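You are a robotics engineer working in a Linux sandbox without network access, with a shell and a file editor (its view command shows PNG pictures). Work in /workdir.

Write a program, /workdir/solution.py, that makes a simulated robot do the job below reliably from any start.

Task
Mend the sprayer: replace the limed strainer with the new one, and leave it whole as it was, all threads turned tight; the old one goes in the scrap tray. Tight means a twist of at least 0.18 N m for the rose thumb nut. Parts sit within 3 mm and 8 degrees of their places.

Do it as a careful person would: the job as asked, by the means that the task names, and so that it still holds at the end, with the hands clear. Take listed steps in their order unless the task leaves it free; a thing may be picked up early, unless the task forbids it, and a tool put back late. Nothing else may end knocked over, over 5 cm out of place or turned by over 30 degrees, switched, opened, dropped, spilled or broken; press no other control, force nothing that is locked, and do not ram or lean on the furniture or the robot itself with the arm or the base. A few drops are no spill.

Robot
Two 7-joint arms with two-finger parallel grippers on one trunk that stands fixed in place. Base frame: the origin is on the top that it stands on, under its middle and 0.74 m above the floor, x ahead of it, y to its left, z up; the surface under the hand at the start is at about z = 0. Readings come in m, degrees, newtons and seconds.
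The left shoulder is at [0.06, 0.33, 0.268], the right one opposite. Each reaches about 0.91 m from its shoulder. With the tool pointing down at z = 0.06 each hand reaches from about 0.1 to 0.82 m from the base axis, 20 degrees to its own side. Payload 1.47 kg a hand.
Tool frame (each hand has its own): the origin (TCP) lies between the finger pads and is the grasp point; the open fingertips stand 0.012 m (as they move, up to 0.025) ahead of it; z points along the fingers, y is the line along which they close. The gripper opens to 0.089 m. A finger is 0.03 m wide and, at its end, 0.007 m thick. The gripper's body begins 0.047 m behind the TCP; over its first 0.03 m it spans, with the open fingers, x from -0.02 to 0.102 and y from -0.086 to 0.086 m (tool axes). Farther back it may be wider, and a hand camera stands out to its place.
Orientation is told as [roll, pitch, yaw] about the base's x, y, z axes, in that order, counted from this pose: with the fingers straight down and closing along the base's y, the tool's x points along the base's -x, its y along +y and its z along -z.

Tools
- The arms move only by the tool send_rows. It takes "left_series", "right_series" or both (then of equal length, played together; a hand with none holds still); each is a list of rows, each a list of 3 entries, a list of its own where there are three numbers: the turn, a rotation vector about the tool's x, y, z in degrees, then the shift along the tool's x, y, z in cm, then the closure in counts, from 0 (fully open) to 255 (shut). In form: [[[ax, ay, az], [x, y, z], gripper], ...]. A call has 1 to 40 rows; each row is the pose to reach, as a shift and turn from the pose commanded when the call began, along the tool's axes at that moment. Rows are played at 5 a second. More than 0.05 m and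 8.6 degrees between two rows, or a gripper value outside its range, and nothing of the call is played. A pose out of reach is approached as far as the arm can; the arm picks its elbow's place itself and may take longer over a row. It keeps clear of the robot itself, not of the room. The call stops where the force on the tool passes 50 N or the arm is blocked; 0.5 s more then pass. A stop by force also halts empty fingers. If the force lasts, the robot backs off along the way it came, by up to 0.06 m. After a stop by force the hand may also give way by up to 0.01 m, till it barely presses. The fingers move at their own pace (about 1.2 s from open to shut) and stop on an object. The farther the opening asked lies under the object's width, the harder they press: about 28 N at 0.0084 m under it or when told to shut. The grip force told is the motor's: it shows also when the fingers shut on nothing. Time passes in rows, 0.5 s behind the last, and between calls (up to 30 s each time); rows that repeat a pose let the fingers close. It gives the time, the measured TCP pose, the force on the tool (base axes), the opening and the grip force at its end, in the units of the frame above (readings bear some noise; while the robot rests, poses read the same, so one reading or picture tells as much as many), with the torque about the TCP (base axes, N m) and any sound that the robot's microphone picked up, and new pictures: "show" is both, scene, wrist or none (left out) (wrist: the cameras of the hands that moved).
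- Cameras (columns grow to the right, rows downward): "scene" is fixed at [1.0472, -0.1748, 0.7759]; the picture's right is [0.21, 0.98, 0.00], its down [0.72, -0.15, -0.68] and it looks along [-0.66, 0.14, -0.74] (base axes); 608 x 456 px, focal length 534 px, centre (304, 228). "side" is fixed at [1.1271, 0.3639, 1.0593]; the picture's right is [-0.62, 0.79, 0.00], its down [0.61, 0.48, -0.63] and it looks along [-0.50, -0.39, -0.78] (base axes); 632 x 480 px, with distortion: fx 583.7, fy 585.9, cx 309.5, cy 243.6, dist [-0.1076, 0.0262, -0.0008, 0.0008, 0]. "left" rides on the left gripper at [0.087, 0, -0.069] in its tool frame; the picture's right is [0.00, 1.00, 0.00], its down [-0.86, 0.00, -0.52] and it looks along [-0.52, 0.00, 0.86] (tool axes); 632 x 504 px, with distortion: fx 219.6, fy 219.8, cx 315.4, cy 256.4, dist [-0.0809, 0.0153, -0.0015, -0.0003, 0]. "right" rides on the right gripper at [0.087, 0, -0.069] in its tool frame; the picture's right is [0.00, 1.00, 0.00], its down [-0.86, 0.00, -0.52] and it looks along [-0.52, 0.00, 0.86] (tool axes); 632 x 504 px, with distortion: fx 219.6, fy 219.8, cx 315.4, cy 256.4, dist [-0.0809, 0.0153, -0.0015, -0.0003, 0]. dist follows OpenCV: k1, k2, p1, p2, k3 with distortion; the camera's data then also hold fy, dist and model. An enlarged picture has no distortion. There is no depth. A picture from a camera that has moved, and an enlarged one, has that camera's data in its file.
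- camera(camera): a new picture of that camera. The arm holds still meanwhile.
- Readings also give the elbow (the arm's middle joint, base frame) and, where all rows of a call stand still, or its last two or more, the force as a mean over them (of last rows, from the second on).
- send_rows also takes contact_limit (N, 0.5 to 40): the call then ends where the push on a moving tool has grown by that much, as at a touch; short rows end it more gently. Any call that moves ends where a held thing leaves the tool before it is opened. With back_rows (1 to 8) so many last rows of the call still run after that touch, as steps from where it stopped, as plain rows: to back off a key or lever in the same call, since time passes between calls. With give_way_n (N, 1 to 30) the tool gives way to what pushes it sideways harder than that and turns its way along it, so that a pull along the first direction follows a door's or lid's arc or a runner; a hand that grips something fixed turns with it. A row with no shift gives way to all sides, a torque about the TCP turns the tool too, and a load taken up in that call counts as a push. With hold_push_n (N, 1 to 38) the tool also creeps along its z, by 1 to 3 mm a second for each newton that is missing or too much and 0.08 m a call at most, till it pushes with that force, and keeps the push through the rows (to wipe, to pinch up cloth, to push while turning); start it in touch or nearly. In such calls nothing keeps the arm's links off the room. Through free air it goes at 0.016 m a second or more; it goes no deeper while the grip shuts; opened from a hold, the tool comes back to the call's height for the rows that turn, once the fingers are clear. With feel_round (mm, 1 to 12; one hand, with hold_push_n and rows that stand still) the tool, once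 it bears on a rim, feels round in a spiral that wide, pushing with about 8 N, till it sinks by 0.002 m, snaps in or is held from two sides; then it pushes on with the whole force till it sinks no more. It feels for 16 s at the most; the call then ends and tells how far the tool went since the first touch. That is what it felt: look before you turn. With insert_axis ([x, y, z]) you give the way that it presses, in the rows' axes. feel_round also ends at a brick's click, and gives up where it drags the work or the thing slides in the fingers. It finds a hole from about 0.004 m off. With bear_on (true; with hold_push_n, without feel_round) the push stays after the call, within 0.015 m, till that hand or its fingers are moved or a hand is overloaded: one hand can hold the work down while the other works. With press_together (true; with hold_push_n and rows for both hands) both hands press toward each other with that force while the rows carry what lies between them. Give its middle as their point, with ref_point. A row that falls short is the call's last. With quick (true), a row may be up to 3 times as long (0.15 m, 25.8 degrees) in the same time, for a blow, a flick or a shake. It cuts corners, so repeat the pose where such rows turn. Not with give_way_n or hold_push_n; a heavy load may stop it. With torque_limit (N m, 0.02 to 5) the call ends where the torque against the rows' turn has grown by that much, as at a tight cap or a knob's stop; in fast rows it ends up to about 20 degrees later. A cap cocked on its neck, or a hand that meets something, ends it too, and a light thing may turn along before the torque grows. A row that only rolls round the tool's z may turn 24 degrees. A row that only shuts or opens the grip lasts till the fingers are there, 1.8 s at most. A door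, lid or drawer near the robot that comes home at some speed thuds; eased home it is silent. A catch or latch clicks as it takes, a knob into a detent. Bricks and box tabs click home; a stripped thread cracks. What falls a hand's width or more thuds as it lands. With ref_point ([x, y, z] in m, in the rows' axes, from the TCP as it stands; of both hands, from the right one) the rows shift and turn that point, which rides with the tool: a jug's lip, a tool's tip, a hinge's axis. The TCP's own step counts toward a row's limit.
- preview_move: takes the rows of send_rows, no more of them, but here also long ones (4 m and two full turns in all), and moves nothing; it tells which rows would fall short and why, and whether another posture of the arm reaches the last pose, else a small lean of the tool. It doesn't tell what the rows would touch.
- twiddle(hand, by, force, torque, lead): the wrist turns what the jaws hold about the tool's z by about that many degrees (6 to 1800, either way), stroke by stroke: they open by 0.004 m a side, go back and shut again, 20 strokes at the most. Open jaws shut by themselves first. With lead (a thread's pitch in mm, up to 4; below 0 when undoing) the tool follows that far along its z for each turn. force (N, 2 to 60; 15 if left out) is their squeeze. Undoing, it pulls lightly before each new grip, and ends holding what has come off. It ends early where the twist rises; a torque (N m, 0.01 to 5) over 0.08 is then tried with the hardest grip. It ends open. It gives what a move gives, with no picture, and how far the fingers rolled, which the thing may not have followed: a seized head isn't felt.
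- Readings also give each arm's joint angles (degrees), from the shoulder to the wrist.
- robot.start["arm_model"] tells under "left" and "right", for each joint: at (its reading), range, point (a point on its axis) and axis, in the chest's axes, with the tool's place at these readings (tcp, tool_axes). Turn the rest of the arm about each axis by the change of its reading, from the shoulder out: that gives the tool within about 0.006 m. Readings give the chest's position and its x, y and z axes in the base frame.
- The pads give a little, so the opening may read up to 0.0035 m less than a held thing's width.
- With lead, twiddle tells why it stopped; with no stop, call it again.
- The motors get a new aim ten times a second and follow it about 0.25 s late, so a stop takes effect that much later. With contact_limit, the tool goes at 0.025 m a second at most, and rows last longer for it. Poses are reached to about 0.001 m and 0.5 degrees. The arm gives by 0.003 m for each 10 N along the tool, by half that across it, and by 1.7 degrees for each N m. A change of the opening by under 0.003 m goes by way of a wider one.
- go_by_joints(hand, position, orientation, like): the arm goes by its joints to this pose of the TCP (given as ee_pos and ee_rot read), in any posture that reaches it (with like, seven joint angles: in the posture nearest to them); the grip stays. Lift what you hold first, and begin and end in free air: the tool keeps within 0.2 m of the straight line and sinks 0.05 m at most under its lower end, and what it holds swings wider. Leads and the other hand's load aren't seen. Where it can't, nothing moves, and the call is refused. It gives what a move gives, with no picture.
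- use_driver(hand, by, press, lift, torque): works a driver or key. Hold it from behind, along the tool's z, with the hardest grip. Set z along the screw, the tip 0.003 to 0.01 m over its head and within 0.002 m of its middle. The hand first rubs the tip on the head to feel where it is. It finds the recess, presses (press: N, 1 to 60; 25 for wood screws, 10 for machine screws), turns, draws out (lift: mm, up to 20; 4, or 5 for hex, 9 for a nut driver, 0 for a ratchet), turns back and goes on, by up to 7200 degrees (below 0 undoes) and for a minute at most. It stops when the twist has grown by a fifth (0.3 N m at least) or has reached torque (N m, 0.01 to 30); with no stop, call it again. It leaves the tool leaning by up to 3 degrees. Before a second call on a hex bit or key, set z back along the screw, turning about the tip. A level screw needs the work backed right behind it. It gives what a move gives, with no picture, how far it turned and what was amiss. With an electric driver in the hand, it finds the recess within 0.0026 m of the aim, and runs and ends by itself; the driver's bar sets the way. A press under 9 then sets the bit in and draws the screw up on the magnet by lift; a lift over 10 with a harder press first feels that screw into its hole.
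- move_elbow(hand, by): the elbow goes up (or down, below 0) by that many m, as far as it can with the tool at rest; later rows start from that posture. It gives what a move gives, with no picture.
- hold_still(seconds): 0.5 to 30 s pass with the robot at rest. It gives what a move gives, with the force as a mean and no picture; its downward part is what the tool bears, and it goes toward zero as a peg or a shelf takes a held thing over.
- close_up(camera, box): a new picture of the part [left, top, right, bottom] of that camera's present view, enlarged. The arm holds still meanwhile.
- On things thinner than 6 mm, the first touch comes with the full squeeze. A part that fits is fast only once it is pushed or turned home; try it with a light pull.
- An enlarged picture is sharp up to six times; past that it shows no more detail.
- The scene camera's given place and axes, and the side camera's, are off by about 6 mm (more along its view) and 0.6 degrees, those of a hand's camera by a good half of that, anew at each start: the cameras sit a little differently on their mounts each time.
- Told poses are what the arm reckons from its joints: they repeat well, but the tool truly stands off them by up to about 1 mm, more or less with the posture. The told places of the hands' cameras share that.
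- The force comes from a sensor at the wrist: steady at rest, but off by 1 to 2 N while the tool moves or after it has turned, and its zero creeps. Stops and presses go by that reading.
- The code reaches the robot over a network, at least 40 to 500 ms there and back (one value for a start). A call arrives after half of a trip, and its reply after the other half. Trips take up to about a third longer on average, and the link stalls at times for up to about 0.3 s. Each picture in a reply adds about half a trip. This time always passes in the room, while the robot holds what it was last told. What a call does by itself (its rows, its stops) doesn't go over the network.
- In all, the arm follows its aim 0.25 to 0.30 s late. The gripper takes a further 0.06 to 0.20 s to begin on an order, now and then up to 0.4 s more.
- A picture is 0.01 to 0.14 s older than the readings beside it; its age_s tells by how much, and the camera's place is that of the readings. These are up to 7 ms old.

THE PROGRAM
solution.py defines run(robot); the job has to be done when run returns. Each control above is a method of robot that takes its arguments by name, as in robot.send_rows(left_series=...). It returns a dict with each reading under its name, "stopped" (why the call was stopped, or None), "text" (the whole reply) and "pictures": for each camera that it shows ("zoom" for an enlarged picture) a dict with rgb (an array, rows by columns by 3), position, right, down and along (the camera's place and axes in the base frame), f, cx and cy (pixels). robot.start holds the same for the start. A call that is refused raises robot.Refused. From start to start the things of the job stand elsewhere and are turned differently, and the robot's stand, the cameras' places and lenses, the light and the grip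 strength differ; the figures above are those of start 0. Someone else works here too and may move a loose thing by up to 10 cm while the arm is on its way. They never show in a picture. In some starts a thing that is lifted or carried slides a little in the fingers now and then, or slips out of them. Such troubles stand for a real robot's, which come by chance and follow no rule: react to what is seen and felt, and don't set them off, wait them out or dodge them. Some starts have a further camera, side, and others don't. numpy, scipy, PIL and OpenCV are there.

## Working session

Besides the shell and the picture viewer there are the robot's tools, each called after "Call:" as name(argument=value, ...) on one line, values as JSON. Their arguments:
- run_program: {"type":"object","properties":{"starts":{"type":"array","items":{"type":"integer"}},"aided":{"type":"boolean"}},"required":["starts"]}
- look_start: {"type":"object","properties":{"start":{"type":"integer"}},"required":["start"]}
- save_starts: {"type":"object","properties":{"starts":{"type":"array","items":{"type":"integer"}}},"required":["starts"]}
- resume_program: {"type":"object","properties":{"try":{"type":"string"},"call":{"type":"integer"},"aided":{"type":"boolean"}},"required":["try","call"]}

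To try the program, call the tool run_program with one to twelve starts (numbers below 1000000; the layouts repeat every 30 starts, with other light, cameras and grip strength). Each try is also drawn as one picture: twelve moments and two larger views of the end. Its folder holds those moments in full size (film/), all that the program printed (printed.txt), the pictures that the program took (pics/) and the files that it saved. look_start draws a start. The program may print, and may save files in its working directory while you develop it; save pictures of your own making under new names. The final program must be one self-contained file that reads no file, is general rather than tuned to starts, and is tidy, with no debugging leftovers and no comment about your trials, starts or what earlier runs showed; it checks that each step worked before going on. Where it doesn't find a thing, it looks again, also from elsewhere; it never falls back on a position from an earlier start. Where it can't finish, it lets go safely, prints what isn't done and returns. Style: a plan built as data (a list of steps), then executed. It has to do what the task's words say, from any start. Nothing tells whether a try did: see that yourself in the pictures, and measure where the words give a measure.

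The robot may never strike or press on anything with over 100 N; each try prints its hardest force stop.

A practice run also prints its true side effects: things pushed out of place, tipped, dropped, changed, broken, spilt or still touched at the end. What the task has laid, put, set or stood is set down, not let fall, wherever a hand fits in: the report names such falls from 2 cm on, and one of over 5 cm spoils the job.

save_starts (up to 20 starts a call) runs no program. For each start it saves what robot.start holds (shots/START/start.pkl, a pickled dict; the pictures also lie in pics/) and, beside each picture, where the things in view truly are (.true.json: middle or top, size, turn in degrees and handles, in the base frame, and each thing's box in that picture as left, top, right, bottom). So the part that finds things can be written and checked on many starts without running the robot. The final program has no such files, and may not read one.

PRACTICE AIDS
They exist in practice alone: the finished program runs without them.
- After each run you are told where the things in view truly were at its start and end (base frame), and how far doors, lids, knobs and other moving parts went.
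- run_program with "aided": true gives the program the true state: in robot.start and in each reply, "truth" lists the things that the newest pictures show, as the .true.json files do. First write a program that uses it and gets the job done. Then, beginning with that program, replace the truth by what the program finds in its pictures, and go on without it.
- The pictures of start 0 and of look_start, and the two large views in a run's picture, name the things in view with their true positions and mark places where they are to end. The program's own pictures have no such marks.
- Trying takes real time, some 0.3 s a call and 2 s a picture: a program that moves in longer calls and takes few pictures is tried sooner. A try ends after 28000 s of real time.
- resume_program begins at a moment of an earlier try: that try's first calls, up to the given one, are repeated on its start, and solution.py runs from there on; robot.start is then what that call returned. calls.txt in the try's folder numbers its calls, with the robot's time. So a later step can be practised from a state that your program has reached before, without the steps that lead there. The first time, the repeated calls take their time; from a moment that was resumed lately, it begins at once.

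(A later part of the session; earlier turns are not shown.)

```bash
cd /workdir && ls && wc -l src/* && cat src/a_head.py src/b_vision.py
```

```text
build.sh
dev
lg
mont.py
pics
runs
shots
solution.py
src
start0
  216 src/a_head.py
  412 src/b_vision.py
   93 src/c_bench.py
  300 src/d_arm.py
  724 src/e_job.py
 1745 total
"""Mend the sprayer: exchange its limed strainer for the new one.

A strainer, the rose and a thumb nut sit on one upright stud. One hand does
the whole job while the other is raised out of its way. Things are found by
their colour and then measured by fitting their outlines in enlarged pictures
of the hand's camera. PLAN, at the end of the file, lists the steps.

Lengths are in metres, angles in degrees, forces in N and twists in N m.
"""
from dataclasses import dataclass, field
from functools import cache, cached_property
from itertools import product
from typing import Callable, NamedTuple

import cv2
import numpy as np
from scipy.spatial.transform import Rotation

UP = np.array([0.0, 0.0, 1.0])
LEVEL = np.eye(3)[:2]


class Setback(Exception):
    """A step did not work out; it may be tried again."""


# ------------------------------------------------------------------ the things

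@dataclass(frozen=True)
class Part:
    """A round part. Depths count from its top face along its axis."""
    name: str
    colour: str
    radius: float
    height: float
    bands: tuple            # depths of the edges that run round its wall
    top_rings: tuple        # (radius, depth) of the circles seen from above
    bottom_rings: tuple     # the same, seen from below
    seat: float = 0.0       # height of its underside when it rests on the stud
    bite: float = 0.0       # depth to which the fingertips reach
    two_way: bool = False   # whether both of its ends are alike

    @property
    def waist(self):
        """Depth of the middle of the wall: the point that a pose refers to."""
        return (self.bands[0] + self.bands[-1]) / 2

    @property
    def foot(self):
        """Distance from the waist to the underside."""
        return self.height - self.waist

    def below(self, upright):
        """How far it reaches under its waist when its axis has this upward component."""
        return max(self.foot * upright, -self.waist * upright) + self.radius * np.sqrt(max(1 - upright ** 2, 0))


def strainer(name, colour):
    return Part(name, colour, 0.012, 0.022, (0.0006, 0.004, 0.018, 0.0214),
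                ((0.0113, 0), (0.0045, 0), (0.00375, 0.0008)),
                ((0.0113, 0.022), (0.0045, 0.022), (0.00375, 0.0212)),
                seat=0.081, bite=0.018, two_way=True)


OLD = strainer("limed strainer", "beige")
NEW = strainer("new strainer", "green")
ROSE = Part("rose", "blue", 0.029, 0.033, (0.0007, 0.0033, 0.0326),
            ((0.0282, 0), (0.0048, 0), (0.004, 0.0008)),
            ((0.029, 0.033), (0.025, 0.033)), seat=0.075, bite=0.024)
NUT = Part("thumb nut", "brass", 0.0127, 0.016, (0.0008, 0.0102),
           ((0.0121, 0), (0.0039, 0), (0.0033, 0.0006)),
           ((0.0088, 0.016), (0.0039, 0.016), (0.0033, 0.0154), (0.0124, 0.0106)),
           seat=0.1145, bite=0.0125)
STUD = Part("stud", "brass", 0.0029, 0.011, (0.001, 0.011), ((0.002, 0),), ())

STUD_TOP = 0.121
ROSE_TOP = ROSE.seat + ROSE.height
PITCH = 0.001
PLATE_TOP = 0.006
TIGHT, TIGHT_AIM = 0.18, 0.26

TRAY_HALF, TRAY_TOP, TRAY_FLOOR = (0.065, 0.05), 0.028, 0.004

LEAFLET_WIDTH, LEAFLET_DEPTH, LEAFLET_TOP, LEAFLET_LEAN = 0.42, 0.193, 0.265, 0.135
LEAFLET_INK = np.array([[float(c) for c in row] for row in """
    .3332432223443323413323331.1
    12.......23.....2632....1342
    12.......12....13632....1572
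    .....483...................2
    ...3398521...11..11..2441.12
    ..1555542....65..53..5662163
    ..587441.....32.263..5882462
    .35753.......223663...535662
    ...22.......2223631..2334422
    .........1..2333221..3333322
    14.....252........2334243331
    12.....352.....1..1..2332..1
    ...........141692.1..5763..1
    .....1.....47798531..5873..1
    ....55...1.3764541...5863..1
    ....11..431787441....5763..1
    ...133115335753......5663..1
    ...3334663..22....1..5663..1
    ...4555642........1..3442111
    1111111111111111111111111111
    """.replace(".", "0").split()], np.float32)

# Hue range, then saturation range.
COLOURS = {
    "green": (100, 170, 0.35, 2.0),
    "blue": (203, 245, 0.48, 2.0),
    "red": (-20, 11, 0.45, 2.0),
    "brass": (29, 62, 0.42, 2.0),
    "beige": (28, 70, 0.15, 0.55),
}


class Pose(NamedTuple):
    """Where a part is: the middle of its wall and its axis, bottom to top."""
    centre: np.ndarray
    axis: np.ndarray


class Place(NamedTuple):
    """Where something stands on the bench, and how it is turned."""
    x: float
    y: float
    yaw: float


# ------------------------------------------------------------------- geometry

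def unit(vectors):
    return vectors / np.maximum(np.linalg.norm(vectors, axis=-1, keepdims=True), 1e-9)


def wrap(angle):
    return (angle + 180) % 360 - 180


def angle_between(a, b):
    return float(np.degrees(np.arccos(np.clip(np.dot(a, b), -1, 1))))


def rotation(vector):
    return Rotation.from_rotvec(vector, degrees=True).as_matrix()


def rotation_vector(matrix):
    return Rotation.from_matrix(matrix).as_rotvec(degrees=True)


def swing(a, b):
    """Rotation vector of the least turn that takes direction a to b."""
    return unit(np.cross(a, b)) * angle_between(a, b)


def heading(yaw):
    """Level unit vectors for one or many yaw angles."""
    yaw = np.radians(yaw)
    return np.stack([np.cos(yaw), np.sin(yaw), np.zeros_like(yaw)], -1)


def at_height(point, z):
    return np.array([point[0], point[1], z])


def flat_distance(a, b):
    return float(np.hypot(a[0] - b[0], a[1] - b[1]))


def placed(places, points):
    """Points of a thing's own frame in the base frame, for one or many places."""
    places, points = np.asarray(places, float), np.asarray(points, float)
    along = heading(places[..., 2])[..., None, :]
    origin = (places * [1, 1, 0])[..., None, :]
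    return origin + points[:, :1] * along + points[:, 1:2] * np.cross(UP, along) + points[:, 2:] * UP


def seen_from(place, points):
    """Points of the base frame in a thing's own frame."""
    return (np.asarray(points) - at_height(place, 0)) @ rotation(UP * place.yaw)


def grid(*ranges):
    return np.stack(np.meshgrid(*ranges, indexing="ij"), -1).reshape(-1, len(ranges))


def spread(reach, step):
    """Evenly spaced values from -reach to reach, zero among them."""
    count = int(round(reach / step))
    return np.arange(-count, count + 1) * step


def in_batches(score, candidates):
    return np.hstack([score(candidates[i:i + 2000]) for i in range(0, len(candidates), 2000)])


def best_of(score, candidates, count):
    """The candidates with the highest scores, best first."""
    return candidates[np.argsort(-in_batches(score, candidates))[:count]]


def climb(score, start, steps, halvings):
    """Pattern search for a nearby maximum; gives its place and its value."""
    moves = np.array(list(product((0, -1, 1), repeat=len(start))))
    best, steps = np.array(start, float), np.array(steps, float)
    for _ in range(40):
        values = score(best + moves * steps)
        choice = int(np.argmax(values))
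        best += moves[choice] * steps
        if choice == 0:
            if halvings == 0:
                break
            steps, halvings = steps / 2, halvings - 1
    return best, float(values[choice])


# --------------------------------------------------------------------- seeing

def ramp(values, start, width):
    return np.clip((values - start) / width + 0.5, 0, 1)


def blurred(image, sigma):
    return cv2.GaussianBlur(image, (0, 0), max(float(sigma), 0.3))


def white_balance(rgb):
    """Channel gains that make the grey things in a picture neutral."""
    image = rgb.astype(np.float32) / 255
    _, saturation, value = cv2.split(cv2.cvtColor(image, cv2.COLOR_RGB2HSV))
    greys = image[(saturation < 0.25) & (value > 0.2) & (value < 0.95)]
    if len(greys) < 1000:
        return np.ones(3, np.float32)
    return 1 / np.median(greys / greys.mean(1, keepdims=True), 0)


class View:
    """A picture with its camera. mount corrects the camera's told place and axes."""

    def __init__(self, camera, picture, gains, mount):
        told = np.array([picture["right"], picture["down"], picture["along"]], float).T
        self.camera = camera
        self.origin = picture["position"] + told @ mount[:3]
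        self.axes = told @ rotation(mount[3:])
        self.focal = np.array([picture["f"], picture.get("fy", picture["f"])])
        self.middle = np.array([picture["cx"], picture["cy"]]) - 0.5
        self.distortion = picture.get("dist", np.zeros(5))
        self.image = picture["rgb"].astype(np.float32) * (gains / 255).astype(np.float32)
        self.size = np.array(self.image.shape[1::-1])
        self._tints, self._edges = {}, {}

    def project(self, points):
        x, y, z = np.moveaxis((points - self.origin) @ self.axes, -1, 0)
        x, y = x / np.maximum(z, 1e-3), y / np.maximum(z, 1e-3)
        k1, k2, p1, p2, _ = self.distortion
        r2 = x * x + y * y
        if k1 or k2:
            gain = 1 + r2 * (k1 + k2 * r2)
            x, y = (x * gain + 2 * p1 * x * y + p2 * (r2 + 2 * x * x),
                    y * gain + 2 * p2 * x * y + p1 * (r2 + 2 * y * y))
        pixels = np.stack([x, y], -1) * self.focal + self.middle
        return np.where(((z > 0.01) & (r2 < 5))[..., None], pixels, -1000.0)

    def inside(self, pixels):
        return np.all((pixels >= 0) & (pixels <= self.size - 1), -1)

    def scale(self, point):
        """Pixels per metre at a point."""
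        return self.focal[0] / np.linalg.norm(point - self.origin)

    def onto_height(self, point, z):
        """Slides a point along its line of sight to a known height."""
        ray = point - self.origin
        return self.origin + ray * (z - self.origin[2]) / ray[2]

    @cached_property
    def hsv(self):
        return cv2.split(cv2.cvtColor(blurred(self.image, 0.8), cv2.COLOR_RGB2HSV))

    def tint(self, colour):
        """For each pixel, how much it has that colour, from 0 to 1."""
        if colour not in self._tints:
            hue, saturation, value = self.hsv
            low, high, pale, deep = COLOURS[colour]
            off = np.abs(wrap(hue - (low + high) / 2))
            self._tints[colour] = (ramp(off, (high - low) / 2, -6) * ramp(saturation, pale, 0.1)
                                   * ramp(saturation, deep, -0.1) * ramp(value, 0.09, 0.06))
        return self._tints[colour]

    @cached_property
    def _edge_field(self):
        """Edge strength, evened out locally, times (cos, sin) of twice the normal's angle."""
        logs = np.log(blurred(self.image, 1.3) + 0.08)
        grey = logs.mean(2, keepdims=True)
        layers = np.concatenate([grey, 1.5 * (logs - grey)], 2)
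        dx, dy = (cv2.Sobel(layers, cv2.CV_32F, *order) / 8 for order in ((1, 0), (0, 1)))
        xx, yy, xy = (dx * dx).sum(2), (dy * dy).sum(2), (dx * dy).sum(2)
        strength = np.sqrt(xx + yy) + 1e-6
        grain = 0.005 + 2.5 * np.median(strength)
        peak = cv2.dilate(strength, np.ones((7, 7), np.uint8))
        weight = 1 / (peak ** 2 + grain ** 2)
        return np.stack([(xx - yy) * weight, 2 * xy * weight], -1).astype(np.float32)

    def edges(self, sigma):
        """The edge field, spread over about sigma pixels."""
        sigma = max(1, round(sigma))
        if sigma not in self._edges:
            self._edges[sigma] = blurred(self._edge_field, sigma) * float(np.hypot(1, sigma / 1.5))
        return self._edges[sigma]


def sample(image, pixels):
    """Bilinear values of an image at an array of pixels; zero outside it."""
    flat = pixels.reshape(-1, 2).astype(np.float32)
    padded = np.concatenate([flat, np.zeros((-len(flat) % 512, 2), np.float32)])
    values = cv2.remap(image, padded.reshape(-1, 512, 2), None, cv2.INTER_LINEAR)
    return values.reshape(len(padded), -1)[:len(flat)].reshape(pixels.shape[:-1] + image.shape[2:])


@cache
def outline(part, from_above):
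    """A part's edges as (points, tangents, fronts) and its coloured skin as (points, fronts).

    They are given about its waist, with x toward the camera and z on its axis.
    A front tells how squarely a point of the wall faces the camera.
    """
    def arc(radius, depth, angles, front=None):
        out = heading(np.asarray(angles, float))
        fronts = out[:, 0] if front is None else np.full(len(out), front)
        return radius * out + (part.waist - depth) * UP, np.cross(UP, out), fronts

    def joined(arcs):
        return [np.concatenate(column) for column in zip(*arcs)]

    rings = part.top_rings if from_above else part.bottom_rings
    depths = np.linspace(part.bands[0], part.bands[-1], 12)[1:-1]
    edges = [arc(r, depth, np.arange(0, 360, 10 if r > 0.6 * part.radius else 24), np.inf) for r, depth in rings]
    edges += [arc(part.radius, depth, spread(70, 10)) for depth in part.bands if part is not STUD]
    edges += [arc(part.radius, depth, (-84, 84), 1.0) for depth in depths]
    skin = [arc(part.radius, depth, spread(60, 20)) for depth in depths[::3]]
    if part is not ROSE or not from_above:
        radius, depth = rings[0]
        skin.append(arc(radius - 0.0025, depth, np.arange(0, 360, 15), np.inf))
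    return joined(edges), joined(skin)[::2]


def match(view, part, poses, slack):
    """How well the edges and the colour agree with poses (rows of centre and axis)."""
    centres, axes = poses[:, :3], unit(poses[:, 3:])
    sight = view.origin - centres
    rise = np.sum(sight * axes, 1)
    aside = sight - rise[:, None] * axes
    frames = np.stack([unit(aside), np.cross(axes, unit(aside)), axes], 1)
    aside, distance = (np.linalg.norm(vectors, axis=1, keepdims=True) + 1e-9 for vectors in (aside, sight))
    edges = view.edges(slack * view.scale(np.round(centres.mean(0), 2)))
    edge, colour = np.zeros(len(poses)), np.zeros(len(poses))

    def visible_mean(values, rows, fronts, if_hidden):
        weights = ramp((aside[rows] * fronts - part.radius) / distance[rows], 0.12, 0.12)
        return ((weights * values).sum(1) + 2 * if_hidden) / (weights.sum(1) + 2)

    for from_above in (True, False):
        rows = (rise > 0) == from_above
        if rows.any():
            (points, tangents, fronts), (skin, skin_fronts) = outline(part, from_above)
            points, skin = (centres[rows, None] + local @ frames[rows] for local in (points, skin))
            pixels = view.project(points)
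            u, v = np.moveaxis(unit(view.project(points + 1e-4 * tangents @ frames[rows]) - pixels), -1, 0)
            found = sample(edges, pixels)
            along = np.tanh(found[..., 0] * (v * v - u * u) - found[..., 1] * 2 * u * v)
            edge[rows] = visible_mean(along, rows, fronts, 0.0)
            colour[rows] = visible_mean(sample(view.tint(part.colour), view.project(skin)), rows, skin_fronts, 0.5)
    return edge, colour


class Fit(NamedTuple):
    pose: Pose
    edge: float
    colour: float

    @property
    def good(self):
        return self.edge > 0.25 and self.colour > 0.15

    @property
    def sure(self):
        return self.good and self.edge > 0.42

    @property
    def merit(self):
        return self.edge + 0.3 * min(self.colour, 0.3)


def refine(view, part, pose, shifts, turns):
    """Fits a part's outline near a pose, free along shifts and about turns (None: any lean)."""
    if turns is None:
        turns = np.linalg.svd(pose.axis[None])[2][1:]
    shifts, turns = np.reshape(shifts, (-1, 3)), np.reshape(turns, (-1, 3))
    top = pose.centre + part.waist * pose.axis

    def poses(values):
        axes = unit(pose.axis + np.cross(values[:, len(shifts):] @ turns, pose.axis))
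        return np.hstack([top + values[:, :len(shifts)] @ shifts - part.waist * axes, axes])

    values = np.zeros(len(shifts) + len(turns))
    for slack, step in ((0.0008, 0.001), (0.0003, 0.0004), (0.00012, 0.0002)):
        steps = [step] * len(shifts) + [step / part.radius] * len(turns)
        values, _ = climb(lambda v: match(view, part, poses(v), slack)[0], values, steps, 1)
    found = poses(values[None])
    edge, colour = match(view, part, found, 0.0002)
    return Fit(Pose(found[0, :3], found[0, 3:]), float(edge[0]), float(colour[0]))


def fit_part(view, part, guesses, shifts=LEVEL, turns=()):
    """The best fit that the most promising of many guessed poses lead to."""
    edge, colour = in_batches(lambda poses: match(view, part, poses, 0.001), guesses)
    # Glare can bleach a top face, so one of the rankings asks for little colour.
    starts = {k for enough in (1, 0.2) for k in np.argsort(-edge - 0.5 * np.minimum(colour, enough))[:3]}
    fits = [refine(view, part, Pose(*np.split(guesses[k], 2)), shifts, turns) for k in starts]
    return max(fits, key=lambda fit: fit.merit)


def guesses_round(centre, axis, reach, step=0.002):
    """Poses on a level grid round a centre."""
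    centres = centre + grid(spread(reach, step), spread(reach, step), [0.0])
    return np.hstack([centres, np.broadcast_to(axis, centres.shape)])


def fit_upright(view, part, centre, reach):
    """Fits a part that stands upright at a known height."""
    return fit_part(view, part, guesses_round(centre, UP, reach, min(0.002, reach / 4)))


def fit_resting(view, part, near, reach, floor):
    """Fits a loose part near a point, whether it stands, lies, leans or is upside down."""
    def guesses(leans, yaw_step):
        axes = [tool_axes(yaw, 180 - lean)[:, 2] for lean in leans for yaw in np.arange(0.0, 360, yaw_step)]
        return np.vstack([guesses_round(view.onto_height(near, floor + part.below(axis[2])), axis, reach, reach / 8)
                          for axis in axes])

    fits = [fit_upright(view, part, view.onto_height(near, floor + part.foot), reach)]
    if not fits[0].sure:
        fits.append(fit_part(view, part, guesses([90], 15), turns=UP))
        if not part.two_way:
            fits.append(fit_part(view, part, guesses([180], 360)))
    best = max(fits, key=lambda fit: fit.merit)
    if best.sure:
        return best
    leans = (20, 45, 70) if part.two_way else (20, 45, 70, 115, 155)
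    leaning = fit_part(view, part, guesses(leans, 30), [*LEVEL, 3 * unit(near - view.origin)], None)
    return leaning if leaning.merit > best.merit + 0.05 else best


def fit_held(view, part, expected, axes):
    """Fits a part between the pads of a tool with these axes, where it may have slid or swung."""
    x, y, z = axes.T
    sight = unit(expected.centre - view.origin)
    moves = grid(spread(0.012, 0.002), spread(0.016, 0.002), spread(48, 8))
    guesses = np.hstack([expected.centre + moves[:, :2] @ [x, z],
                         rotation(np.outer(moves[:, 2], y)) @ expected.axis])
    moved = fit_part(view, part, guesses, [np.cross(sight, y), y, 3 * sight], y)
    unmoved = refine(view, part, expected, [np.cross(expected.axis, y), y], ())
    near = np.linalg.norm(unmoved.pose.centre - expected.centre) < 0.002
    return unmoved if unmoved.edge > (0.85 if near else 1) * moved.edge else moved


def behind_leaflet(leaflet, origin, points):
    """Which points the leaflet's sheet hides from a camera."""
    eye, ends = seen_from(leaflet, origin), seen_from(leaflet, points)
    normal = np.array([0, -LEAFLET_TOP, LEAFLET_LEAN])
    with np.errstate(divide="ignore", invalid="ignore"):
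        share = (eye @ normal) / ((eye - ends) @ normal)
        hit = eye + (ends - eye) * share[..., None]
    return ((share > 0) & (share < 1.05) & (np.abs(hit[..., 0]) < LEAFLET_WIDTH / 2 + 0.015)
            & (hit[..., 2] > 0.02) & (hit[..., 2] < LEAFLET_TOP + 0.01))


def sightings(views, colour, radius, height, leaflet=None):
    """Places where blobs of a colour and size show: (point, views that show it), best first."""
    cell = 0.004
    xs, ys = np.arange(-0.35, 1.05, cell), np.arange(-0.9, 0.9, cell)
    points = grid(xs, ys, [height]).reshape(len(xs), len(ys), 3)
    answers = []
    for view in views:
        tint = sample(view.tint(colour), view.project(points))
        if leaflet is not None:
            tint[behind_leaflet(leaflet, view.origin, points)] = 0
        blob = blurred(tint, 0.7 * radius / cell) - 1.2 * blurred(tint, 2.2 * radius / cell)
        answers.append(blurred(cv2.dilate(np.clip(blob, 0, 1), np.ones((5, 5), np.uint8)), 2))
    total, found = np.sum(answers, 0), []
    while len(found) < 5 and total.max() > 0.06:
        index = np.unravel_index(np.argmax(total), total.shape)
        order = np.argsort([-answer[index] for answer in answers])
        found.append((points[index], [views[k] for k in order if answers[k][index] > 0.03]))
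        total[np.linalg.norm(points - points[index], axis=-1) < 0.04 + radius] = 0
    return found


def find_handle(views, axis):
    """The yaw at which the sprayer's black handle leaves its head."""
    yaws = np.arange(-180.0, 180.0, 2.0)
    places = grid([axis[0]], [axis[1]], yaws)
    spine = placed(places, grid(np.linspace(0.06, 0.17, 12), spread(0.008, 0.008), [0.056]))
    darkness = np.zeros(len(yaws))
    for view in views:
        value = view.hsv[2]
        dark = ramp(value / np.median(value), 0.45, -0.3) * ramp(view.hsv[1], 0.4, -0.1)
        seen = sample(dark, view.project(spine)).mean(1)
        darkness += seen - 0.5 * (np.roll(seen, 12) + np.roll(seen, -12))
    return float(yaws[np.argmax(darkness)]), float(darkness.max())


def find_leaflet(views, near):
    """The middle of the leaflet's front edge, by its print, and how well that agrees."""
    def scorer(shrink):
        ink = cv2.resize(LEAFLET_INK, None, fx=1 / shrink, fy=1 / shrink, interpolation=cv2.INTER_AREA)
        up, across = ((np.arange(n) + 0.5) / n for n in ink.shape)
        up, across = grid(1 - up, across - 0.5).T
        sheet = np.stack([across * LEAFLET_WIDTH, up * LEAFLET_LEAN, up * LEAFLET_TOP], 1)
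        shades = [-np.log(0.1 + blurred(view.image.mean(2), 0.006 * shrink * view.scale(near)))
                  for view in views]

        def score(places):
            points, total = placed(places, sheet), np.zeros(len(places))
            normals = unit(LEAFLET_LEAN * UP + LEAFLET_TOP * heading(places[:, 2] - 90))
            for view, shade in zip(views, shades):
                rows = np.sum(unit(view.origin - points.mean(1)) * normals, 1) > 0.2
                if rows.any():
                    pixels = view.project(points[rows])
                    weights = view.inside(pixels)
                    count = weights.sum(1, keepdims=True) + 1e-6
                    a, b = (weights * (v - (weights * v).sum(1, keepdims=True) / count)
                            for v in (sample(shade, pixels), ink.ravel()))
                    agreement = (a * b).sum(1) / np.sqrt(((a * a).sum(1) + 0.1) * (b * b).sum(1) + 1e-6)
                    total[rows] += np.maximum(agreement, 0) ** 3 * weights.mean(1)
            return total
        return score

    places = grid(near[0] + spread(0.45, 0.025), near[1] + spread(0.45, 0.025), np.arange(0, 360, 10.0))
    coarse, fine = scorer(2), scorer(1)
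    starts = [climb(coarse, start, (0.012, 0.012, 5), 1)[0] for start in best_of(coarse, places, 12)]
    place, value = max((climb(fine, start, (0.008, 0.008, 3), 2) for start in starts), key=lambda r: r[1])
    return Place(*place), value


def fit_tray(view, near):
    """The tray's place near a point, and how well its red outline on the grey bench agrees."""
    red = blurred(view.tint("red"), 0.0015 * view.scale(near))
    gaudy = ramp(view.hsv[1], 0.35, 0.1)

    def along_border(image, places, margin, z):
        a, b, t = TRAY_HALF[0] + margin, TRAY_HALF[1] + margin, spread(0.8, 0.2)
        border = np.concatenate([grid(a * t, [-b, b], [z]), grid([-a, a], b * t, [z])])
        return sample(image, view.project(placed(places, border)))

    def score(places):
        rim = along_border(red, places, -0.004, TRAY_TOP)
        outside = np.minimum(along_border(red, places, 0.005, TRAY_TOP), along_border(red, places, 0.005, 0))
        return (rim - outside).mean(1) - np.maximum(along_border(gaudy, places, 0.04, 0).mean(1) - 0.3, 0)

    places = grid(near[0] + spread(0.06, 0.006), near[1] + spread(0.06, 0.006), np.arange(0, 180, 10.0))
    place, value = max((climb(score, start, (0.003, 0.003, 4), 2) for start in best_of(score, places, 4)),
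                       key=lambda result: result[1])
    return Place(*place), value


def solve_mount(views, points, height):
    """How a hand camera sits off its told place, from views of one point at a known height.

    Gives the correction, the point and the largest disagreement that is left.
    """
    rows, sides = [np.diag([1 / 0.004] * 3 + [1 / 0.4] * 3 + [0, 0])], [np.zeros(8)]
    for view, point in zip(views, points):
        ray = unit(point - view.origin)
        weight = (np.eye(3) - 0.75 * np.outer(ray, ray)) / 0.0002
        turning = np.radians(np.cross(view.axes.T, point - view.origin).T)
        rows.append(weight @ np.hstack([view.axes, turning, -np.eye(3)[:, :2]]))
        sides.append(weight @ (height * UP - point))
    matrix, side = np.vstack(rows), np.concatenate(sides)
    answer = np.linalg.lstsq(matrix, side, rcond=None)[0]
    return answer[:6], at_height(answer[6:], height), 0.0002 * np.abs(matrix @ answer - side)[8:].max()


class Eyes:
    """Takes pictures, and keeps what is known about each camera."""

    def __init__(self, robot, arms):
        self.robot, self.arms = robot, arms
        self.first = robot.start["pictures"]
        self.gains = {name: white_balance(picture["rgb"]) for name, picture in self.first.items()}
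        self.mounts = {name: np.zeros(6) for name in self.first}
        self.first_tools = {side: arm.tool for side, arm in arms.items()}

    def shoot(self, camera, box=None):
        """A new picture. A hand's camera is placed by the readings of its settled arm."""
        arm = self.arms.get(camera)
        if arm:
            arm.settle()
        reply = self.robot.close_up(camera=camera, box=box) if box else self.robot.camera(camera=camera)
        picture = reply["pictures"]["zoom" if box else camera]
        if arm:
            on_tool = self.first_tools[camera].inward(self.first[camera]["position"])
            picture = dict(picture, position=arm.tool.outward(on_tool))
        return picture

    def view(self, camera, picture):
        return View(camera, picture, self.gains[camera], self.mounts[camera])

    def first_views(self):
        return [self.view(camera, picture) for camera, picture in self.first.items()]

    def look(self, camera):
        return self.view(camera, self.shoot(camera))

    def zoom(self, camera, point, reach):
        """An enlarged picture that shows about that far round a point."""
        wide = self.view(camera, self.first[camera])
        if camera in self.arms:
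            point = self.first_tools[camera].outward(self.arms[camera].tool.inward(point))
        sight = unit(point - wide.origin)
        across = unit(np.cross(sight, wide.axes[:, 1]))
        ring = reach * heading(np.arange(0, 360, 45))[:, :2] @ [across, np.cross(sight, across)]
        pixels = wide.project(point + ring)
        low = np.clip(pixels.min(0), 0, wide.size - 24)
        high = np.clip(pixels.max(0), low + 24, wide.size)
        return self.view(camera, self.shoot(camera, [*low.tolist(), *high.tolist()]))
```

```bash
cd /workdir && cat src/c_bench.py src/d_arm.py
```

```text
# ------------------------------------------------------------------ the bench

SHOULDERS = {"left": np.array([0.06, 0.33, 0.268]), "right": np.array([0.06, -0.33, 0.268])}


class Block(NamedTuple):
    """An obstacle that stands on the bench: a rectangle, widened by a margin."""
    place: Place
    middle: tuple
    half: tuple
    margin: float
    top: float

    def beside(self, points):
        out = np.abs(seen_from(self.place, points)[..., :2] - self.middle) - self.half
        return np.linalg.norm(np.maximum(out, 0), axis=-1) + np.minimum(out.max(-1), 0) - self.margin

    def distance(self, points):
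        beside, above = self.beside(points), points[..., 2] - self.top
        return np.hypot(np.maximum(beside, 0), np.maximum(above, 0)) + np.minimum(np.maximum(beside, above), 0)


def post(point, radius, top):
    return Block(Place(point[0], point[1], 0.0), (0, 0), (0, 0), radius, top)


ROBOT_BODY = [post((0, 0), 0.025, 1.0), Block(Place(0, 0, 0), (0, 0), (0.03, 0), 0.045, 0.11),
              *(post(shoulder, 0.065, 0.2) for shoulder in SHOULDERS.values())]


@dataclass
class Bench:
    """What is known about where everything is."""
    stud: np.ndarray = None         # the point on the bench under the stud
    handle: float = None            # yaw of the sprayer's handle
    leaflet: Place = None
    tray: Place = None
    on_stud: list = field(default_factory=lambda: [OLD, ROSE, NUT])
    loose: dict = field(default_factory=dict)

    def along_handle(self, middle, half, top):
        return Block(Place(*self.stud[:2], self.handle), middle, half, 0, top)

    def stack(self):
        """The sprayer's head and what is on its stud."""
        tops = [(0.03, OLD.seat)] + [(part.radius, part.seat + part.height) for part in self.on_stud]
        return [post(self.stud, *top) for top in tops]

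    def floors(self):
        """The raised surfaces on which a part can rest."""
        found = self.stack()
        if self.handle is not None:
            found.append(self.along_handle((0.075, 0), (0.125, 0.06), PLATE_TOP))
        if self.tray is not None:
            found.append(Block(self.tray, (0, 0), TRAY_HALF, 0, TRAY_FLOOR))
        return found

    def floor(self, point, reach=0.0):
        """Height of the highest surface under a point, or within reach of it."""
        return max([block.top for block in self.floors() if block.beside(point) < reach and block.top < point[2]],
                   default=0.0)

    def in_tray(self, point):
        return bool(np.all(np.abs(seen_from(self.tray, point)[:2]) < TRAY_HALF))

    def blocks(self, skip):
        found = list(ROBOT_BODY)
        if self.stud is not None:
            found.append(post(self.stud, STUD.radius, STUD_TOP))
            found += [block._replace(top=block.top - 0.003) for block in self.stack()]
        if self.handle is not None:
            found.append(self.along_handle((0.115, -0.01), (0.095, 0.036), 0.075))
        if self.tray is not None:
            a, b = TRAY_HALF
            for sign in (-1, 1):
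                found.append(Block(self.tray, (sign * (a - 0.002), 0), (0, b), 0.002, TRAY_TOP))
                found.append(Block(self.tray, (0, sign * (b - 0.002)), (a, 0), 0.002, TRAY_TOP))
        return found + [post(pose.centre, part.radius + 0.002, pose.centre[2] + part.radius)
                        for part, pose in self.loose.items() if part is not skip]

    def distance(self, points, skip=None):
        """From each point to the nearest thing that stands on the bench."""
        distances = [block.distance(points) for block in self.blocks(skip)]
        if self.leaflet is not None:
            local = seen_from(self.leaflet, points)
            front = local @ unit(np.array([0, -LEAFLET_TOP, LEAFLET_LEAN]))
            back = (local - [0, LEAFLET_DEPTH, 0]) @ unit(np.array([0, LEAFLET_TOP, LEAFLET_DEPTH - LEAFLET_LEAN]))
            section = np.max([front, back, local[..., 2] - LEAFLET_TOP], 0)
            end = np.abs(local[..., 0]) - LEAFLET_WIDTH / 2
            distances.append(np.where(end > 0, np.hypot(end, np.maximum(section, 0)), section) - 0.01)
        return np.min(distances, 0)


# ------------------------------------------------------------------- the arms

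FULL_OPENING = 0.0897
PAD_WIDTH = 0.03
UPPER_ARM, FOREARM = 0.2977, 0.3512
ROLL_LIMIT = 135.0


class Slipped(Setback):
    """The part that was held has left the fingers."""


class Tool(NamedTuple):
    """A pose of the tool: its TCP, and its axes as columns."""
    position: np.ndarray
    axes: np.ndarray

    def outward(self, point):
        return self.position + self.axes @ point

    def inward(self, point):
        return self.axes.T @ (point - self.position)

    def shifted(self, shift):
        return Tool(self.position + shift, self.axes)

    def backed_off(self, distance):
        return self.shifted(-distance * self.axes[:, 2])


class Load(NamedTuple):
    """A part in the fingers, with its pose in the tool's frame."""
    part: Part
    pose: Pose

    def lowest(self, axes):
        """How far under the part's centre it, or else a fingertip, would touch a floor."""
        corners = grid([-PAD_WIDTH / 2, PAD_WIDTH / 2], [0.0], [fingertip(2 * self.part.radius)])
        return max(self.part.below(axes[2] @ self.pose.axis), *(self.pose.centre - corners) @ axes[2])


def tool_axes(yaw, tilt=0.0):
    """Fingers down with the camera on the side of yaw, then leant so that the camera rises."""
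    out, sine, cosine = heading(yaw), np.sin(np.radians(tilt)), np.cos(np.radians(tilt))
    return np.column_stack([cosine * out + sine * UP, np.cross(out, UP), sine * out - cosine * UP])


def fingertip(opening):
    """How far the fingertips stand ahead of the TCP."""
    return float(np.interp(opening, (0, 0.024, 0.04, 0.059, 0.075, 0.089),
                           (0.0243, 0.025, 0.024, 0.0212, 0.017, 0.012)))


def finger_balls(opening):
    """Balls (x, y, z, radius) in the tool's frame that cover the fingers."""
    half, tip = opening / 2, fingertip(opening)
    finger = [(x, half + y, tip - back, radius) for x in (-0.011, 0, 0.011)
              for y, back, radius in ((0.004, 0.005, 0.005), (0.006, 0.018, 0.007), (0.009, 0.035, 0.008))]
    return np.array([(x, side * y, z, radius) for x, y, z, radius in finger for side in (-1, 1)])


def hand_balls(opening):
    """The same for the knuckles, the gripper's body, its camera and the wrist."""
    half = opening / 2
    paired = [(0, half + 0.018, -0.035, 0.014), (0, half + 0.03, -0.058, 0.014),
              (0, 0.032, -0.068, 0.024), (0, 0.018, -0.105, 0.036), (0.089, 0.008, -0.075, 0.02)]
    single = [(0, 0, -0.068, 0.024), (-0.044, 0, -0.093, 0.02), (-0.044, 0, -0.113, 0.02),
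              (0.06, 0, -0.105, 0.015), *((0, 0, z, 0.048) for z in (-0.15, -0.19, -0.23, -0.27))]
    return np.array(single + [(x, side * y, z, radius) for x, y, z, radius in paired for side in (-1, 1)])


class Arm:
    """One arm: its readings, its moves, and what it needs to keep clear of the bench."""

    def __init__(self, robot, side, bench):
        self.robot, self.side, self.bench = robot, side, bench
        self.shoulder = SHOULDERS[side]
        self.reading = robot.start
        self.aim = self.tool            # the pose that is commanded
        self.opening = FULL_OPENING     # the opening that is commanded
        self.load = None
        self.settled = True

    # readings

    @property
    def tool(self):
        turn = Rotation.from_euler("xyz", self.reading[f"{self.side}_ee_rot"], degrees=True)
        return Tool(np.array(self.reading[f"{self.side}_ee_pos"]), turn.as_matrix() @ tool_axes(180.0))

    @property
    def width(self):
        return self.reading[f"{self.side}_width"]

    @property
    def twist(self):
        """The torque on the tool about the vertical."""
        return self.reading[f"{self.side}_moment"][2]

    def grips(self, part):
        return abs(self.width - 2 * part.radius) < 0.0045

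    def check_load(self):
        if self.load and not self.grips(self.load.part):
            raise Slipped(f"the {self.load.part.name} left the fingers")

    def settle(self):
        """Lets the arm come to rest after a move and reads it anew."""
        if not self.settled:
            self.reading, self.settled = self.robot.hold_still(seconds=0.6), True
            self.check_load()

    # the arm's shape

    def bearing(self, point):
        return float(np.degrees(np.arctan2(point[1] - self.shoulder[1], point[0] - self.shoulder[0])))

    def stance(self, tool, roll_near=0.0):
        """A pose as the shoulder sees it: distance, bearing, height, two leans and roll."""
        bearing, lean = self.bearing(tool.position), swing(-UP, tool.axes[:, 2])
        camera_side = rotation(-lean) @ tool.axes[:, 0]
        roll = np.degrees(np.arctan2(camera_side[1], camera_side[0])) - bearing
        return np.array([flat_distance(tool.position, self.shoulder), bearing, tool.position[2],
                         *(rotation(-UP * bearing) @ lean)[:2], roll_near + wrap(roll - roll_near)])

    def tool_at(self, stance):
        distance, bearing, height, lean_x, lean_y, roll = stance
        return Tool(at_height(self.shoulder + distance * heading(bearing), height),
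                    rotation(UP * bearing) @ rotation([lean_x, lean_y, 0]) @ tool_axes(roll))

    @property
    def present_stance(self):
        last_joint = self.reading[f"{self.side}_joint angles"][6]
        return self.stance(self.aim, last_joint if self.side == "left" else -last_joint)

    def assess(self, tools, opening, skip=None, fingers=True, loaded=False):
        """For each pose: the least gap to anything, and how far the wrist is from the shoulder."""
        positions, axes = (np.array(column) for column in zip(*tools))
        out, pointing = unit((positions - self.shoulder) * [1, 1, 0]), axes[:, :, 2]
        wrist = positions - 0.247 * pointing - 0.076 * unit(np.cross(pointing, np.cross(out, pointing)))
        span = np.linalg.norm(wrist - self.shoulder, axis=1, keepdims=True)
        line = (wrist - self.shoulder) / span
        along = (UPPER_ARM ** 2 - FOREARM ** 2 + span ** 2) / (2 * span)
        rise = np.sqrt(np.maximum(UPPER_ARM ** 2 - along ** 2, 0))
        elbow = self.shoulder + along * line + rise * unit(np.cross(line, np.cross(UP, out)))
        forearm = wrist[:, None] + np.linspace(0, 1, 8)[:, None] * (elbow - wrist)[:, None]
        gaps = [self.bench.distance(forearm, skip) - 0.055, forearm[..., 2] - 0.065]

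        def spots(balls):
            return positions[:, None] + balls[:, :3] @ axes.transpose(0, 2, 1)

        balls = hand_balls(opening)
        gaps.append(spots(balls)[..., 2] - balls[:, 3] + 0.006)
        if fingers:
            balls = np.vstack([balls, finger_balls(opening)])
        if loaded:
            part, pose = self.load
            balls = np.vstack([balls, [*pose.centre, np.hypot(part.radius, part.foot)]])
        gaps.append(self.bench.distance(spots(balls), skip) - balls[:, 3])
        ahead = np.sum((wrist - self.shoulder) * out, 1) > 0.06
        return np.hstack(gaps).min(1), np.where(ahead, span[:, 0], 0.0)

    def strain(self, tools, opening, skip=None, fingers=True):
        """How awkward each pose is; infinite where it is blocked or out of reach."""
        gaps, spans = self.assess(tools, opening, skip, fingers)
        rolls = np.array([self.stance(tool)[5] for tool in tools])
        cost = (50 * np.maximum(0.025 - gaps, 0) + 25 * np.maximum(spans - 0.625, 0)
                + 15 * np.maximum(0.18 - spans, 0) + np.abs(rolls - self.present_stance[5]) / 400)
        possible = (gaps > 0.003) & (spans > 0.142) & (spans < 0.642) & (np.abs(rolls) < ROLL_LIMIT + 20)
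        return np.where(possible, cost, np.inf)

    # rows

    def rows(self, tools):
        closure = int(np.clip(round(255 * (1 - self.opening / FULL_OPENING)), 0, 255))
        return [[rotation_vector(self.aim.axes.T @ tool.axes).round(4).tolist(),
                 (100 * self.aim.inward(tool.position)).round(4).tolist(), closure] for tool in tools]

    def reaches(self, tools):
        thinned = tools[::-1][::len(tools) // 40 + 1][::-1]
        try:
            reply = self.robot.preview_move(**{f"{self.side}_series": self.rows(thinned)})
        except self.robot.Refused:
            return False
        return "every row is in reach" in reply["text"]

    def play(self, tools, **limits):
        """Plays up to 40 poses. Tells whether one of the limits ended the move."""
        self.reading = self.robot.send_rows(**{f"{self.side}_series": self.rows(tools)}, **limits)
        self.settled = False
        stopped, short = self.reading["stopped"], "out of reach" in self.reading["text"]
        if stopped and "on the row's line" in stopped:
            way = unit(tools[-1].position - self.aim.position)
            self.aim = tools[-1].shifted(way * np.dot(self.tool.position - tools[-1].position, way))
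        elif stopped or short or "hold_push_n" in limits:
            self.aim = self.tool
        else:
            self.aim = tools[-1]
        self.check_load()
        if short:
            raise Setback("the arm fell short of a pose")
        if stopped and not limits:
            raise Setback(stopped)
        return bool(stopped)

    def follow(self, tools):
        """Moves through free air, and corrects the record of the commanded pose by the readings."""
        for first in range(0, len(tools), 40):
            self.play(tools[first:first + 40])
        turn = rotation_vector(self.tool.axes @ self.aim.axes.T)
        self.aim = Tool(0.7 * self.aim.position + 0.3 * self.tool.position, rotation(0.3 * turn) @ self.aim.axes)

    # simple moves

    def line(self, goal, step=0.02, start=None):
        start = start or self.aim
        shift, turn = goal.position - start.position, rotation_vector(goal.axes @ start.axes.T)
        count = int(max(np.linalg.norm(shift) / step, np.linalg.norm(turn) / 7)) + 1
        return [Tool(start.position + shift * share, rotation(turn * share) @ start.axes)
                for share in np.arange(1, count + 1) / count]

    def glide(self, goal):
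        self.follow(self.line(goal))

    def feel(self, shift, force, speed):
        """Shifts the tool till it meets that force. Tells whether it did."""
        tools = self.line(self.aim.shifted(shift), speed / 5)
        return any(self.play(tools[first:first + 40], contact_limit=force) for first in range(0, len(tools), 40))

    def set_opening(self, opening):
        self.opening = opening
        self.play([self.aim])

    def release(self, opening):
        self.load = None
        self.set_opening(opening)

    def roll(self, angle, opening, rise=0.0, step=23.0, **limits):
        """Sets the fingers, then turns about the tool's axis, counter-clockwise seen from above."""
        count = int(np.ceil(max(abs(angle), 1) / step))
        shares = np.arange(0 if opening != self.opening else 1, count + 1) / count
        self.opening = opening
        return self.play([Tool(self.aim.backed_off(rise * share).position,
                               self.aim.axes @ rotation(-UP * angle * share)) for share in shares], **limits)

    # longer ways

    def raised(self, stance, height):
        """A stance lifted to a height, and drawn in as far as the arm's length then asks."""
        if stance[2] >= height:
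            return stance
        lifted = np.tile(stance, (25, 1))
        lifted[:, 0], lifted[:, 2] = stance[0] - 0.01 * np.arange(25), height
        _, spans = self.assess([self.tool_at(row) for row in lifted], self.width)
        return lifted[np.argmax(spans < 0.638)]

    def ways(self, goal):
        """Clear ways to a pose, round the shoulder and over what is between; the lowest first."""
        start, end = self.present_stance, self.stance(goal)
        opening = self.width if self.load else max(self.width, self.opening)
        heights = [0.0] + [z for z in np.arange(0.08, 0.39, 0.03) if z > min(start[2], end[2])]
        for height in heights:
            corners = np.array([start, start, end, end])
            corners[1:3] = [self.raised(stance, height) for stance in (start, end)]
            stances = [start]
            for a, b in zip(corners, corners[1:]):
                change = b - a
                length = np.linalg.norm([change[0], np.radians(change[1]) * max(a[0], b[0]), change[2]])
                turn = abs(change[1] + change[5]) + np.hypot(*change[3:5])
                turn += abs(change[5]) * np.radians(max(np.hypot(*a[3:5]), np.hypot(*b[3:5])))
                count = int(np.ceil(max(length / 0.035, turn / 8)))
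                stances += [a + change * (k + 1) / count for k in range(count)]
            tools = [self.tool_at(stance) for stance in stances]
            halfway = [self.tool_at((a + b) / 2) for a, b in zip(stances, stances[1:])]
            gaps, spans = self.assess([tools[0], goal] + tools + halfway, opening, loaded=bool(self.load))
            ends = np.array([tool.position for tool in (tools[0], goal)])
            away = np.linalg.norm([tool.position - ends for tool in tools + halfway], axis=2)
            wanted = np.minimum(0.02, (gaps[:2] - 0.003 + 0.1 * np.maximum(away - 0.1, 0)).min(1))
            if np.all(gaps[2:] >= wanted) and spans.max() <= max(0.645, spans[0]):
                yield tools[1:] or [goal]

    def travel(self, goal, then=None, opening=None):
        """Goes to a pose if it can, and if the pose then can be reached from there."""
        self.opening = opening or self.opening
        onward = self.line(then, start=goal) if then else []
        for _, way in zip(range(2), self.ways(goal)):
            if self.reaches(way + onward):
                self.follow(way)
                return True
        return False

    def park(self):
        """Raises the hand in front of its own shoulder, out of the other arm's way."""
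        roll = float(np.clip(self.present_stance[5], -ROLL_LIMIT, ROLL_LIMIT))
        inward = -np.sign(self.shoulder[1])
        stances = [(0.28, 15 * inward, 0.6, 0, 0, roll), (0.33, 15 * inward, 0.5, 0, 0, roll)]
        if self.aim.position[2] < 0.49 and not any(self.travel(self.tool_at(stance)) for stance in stances):
            raise Setback(f"the {self.side} arm cannot get out of the way")
```

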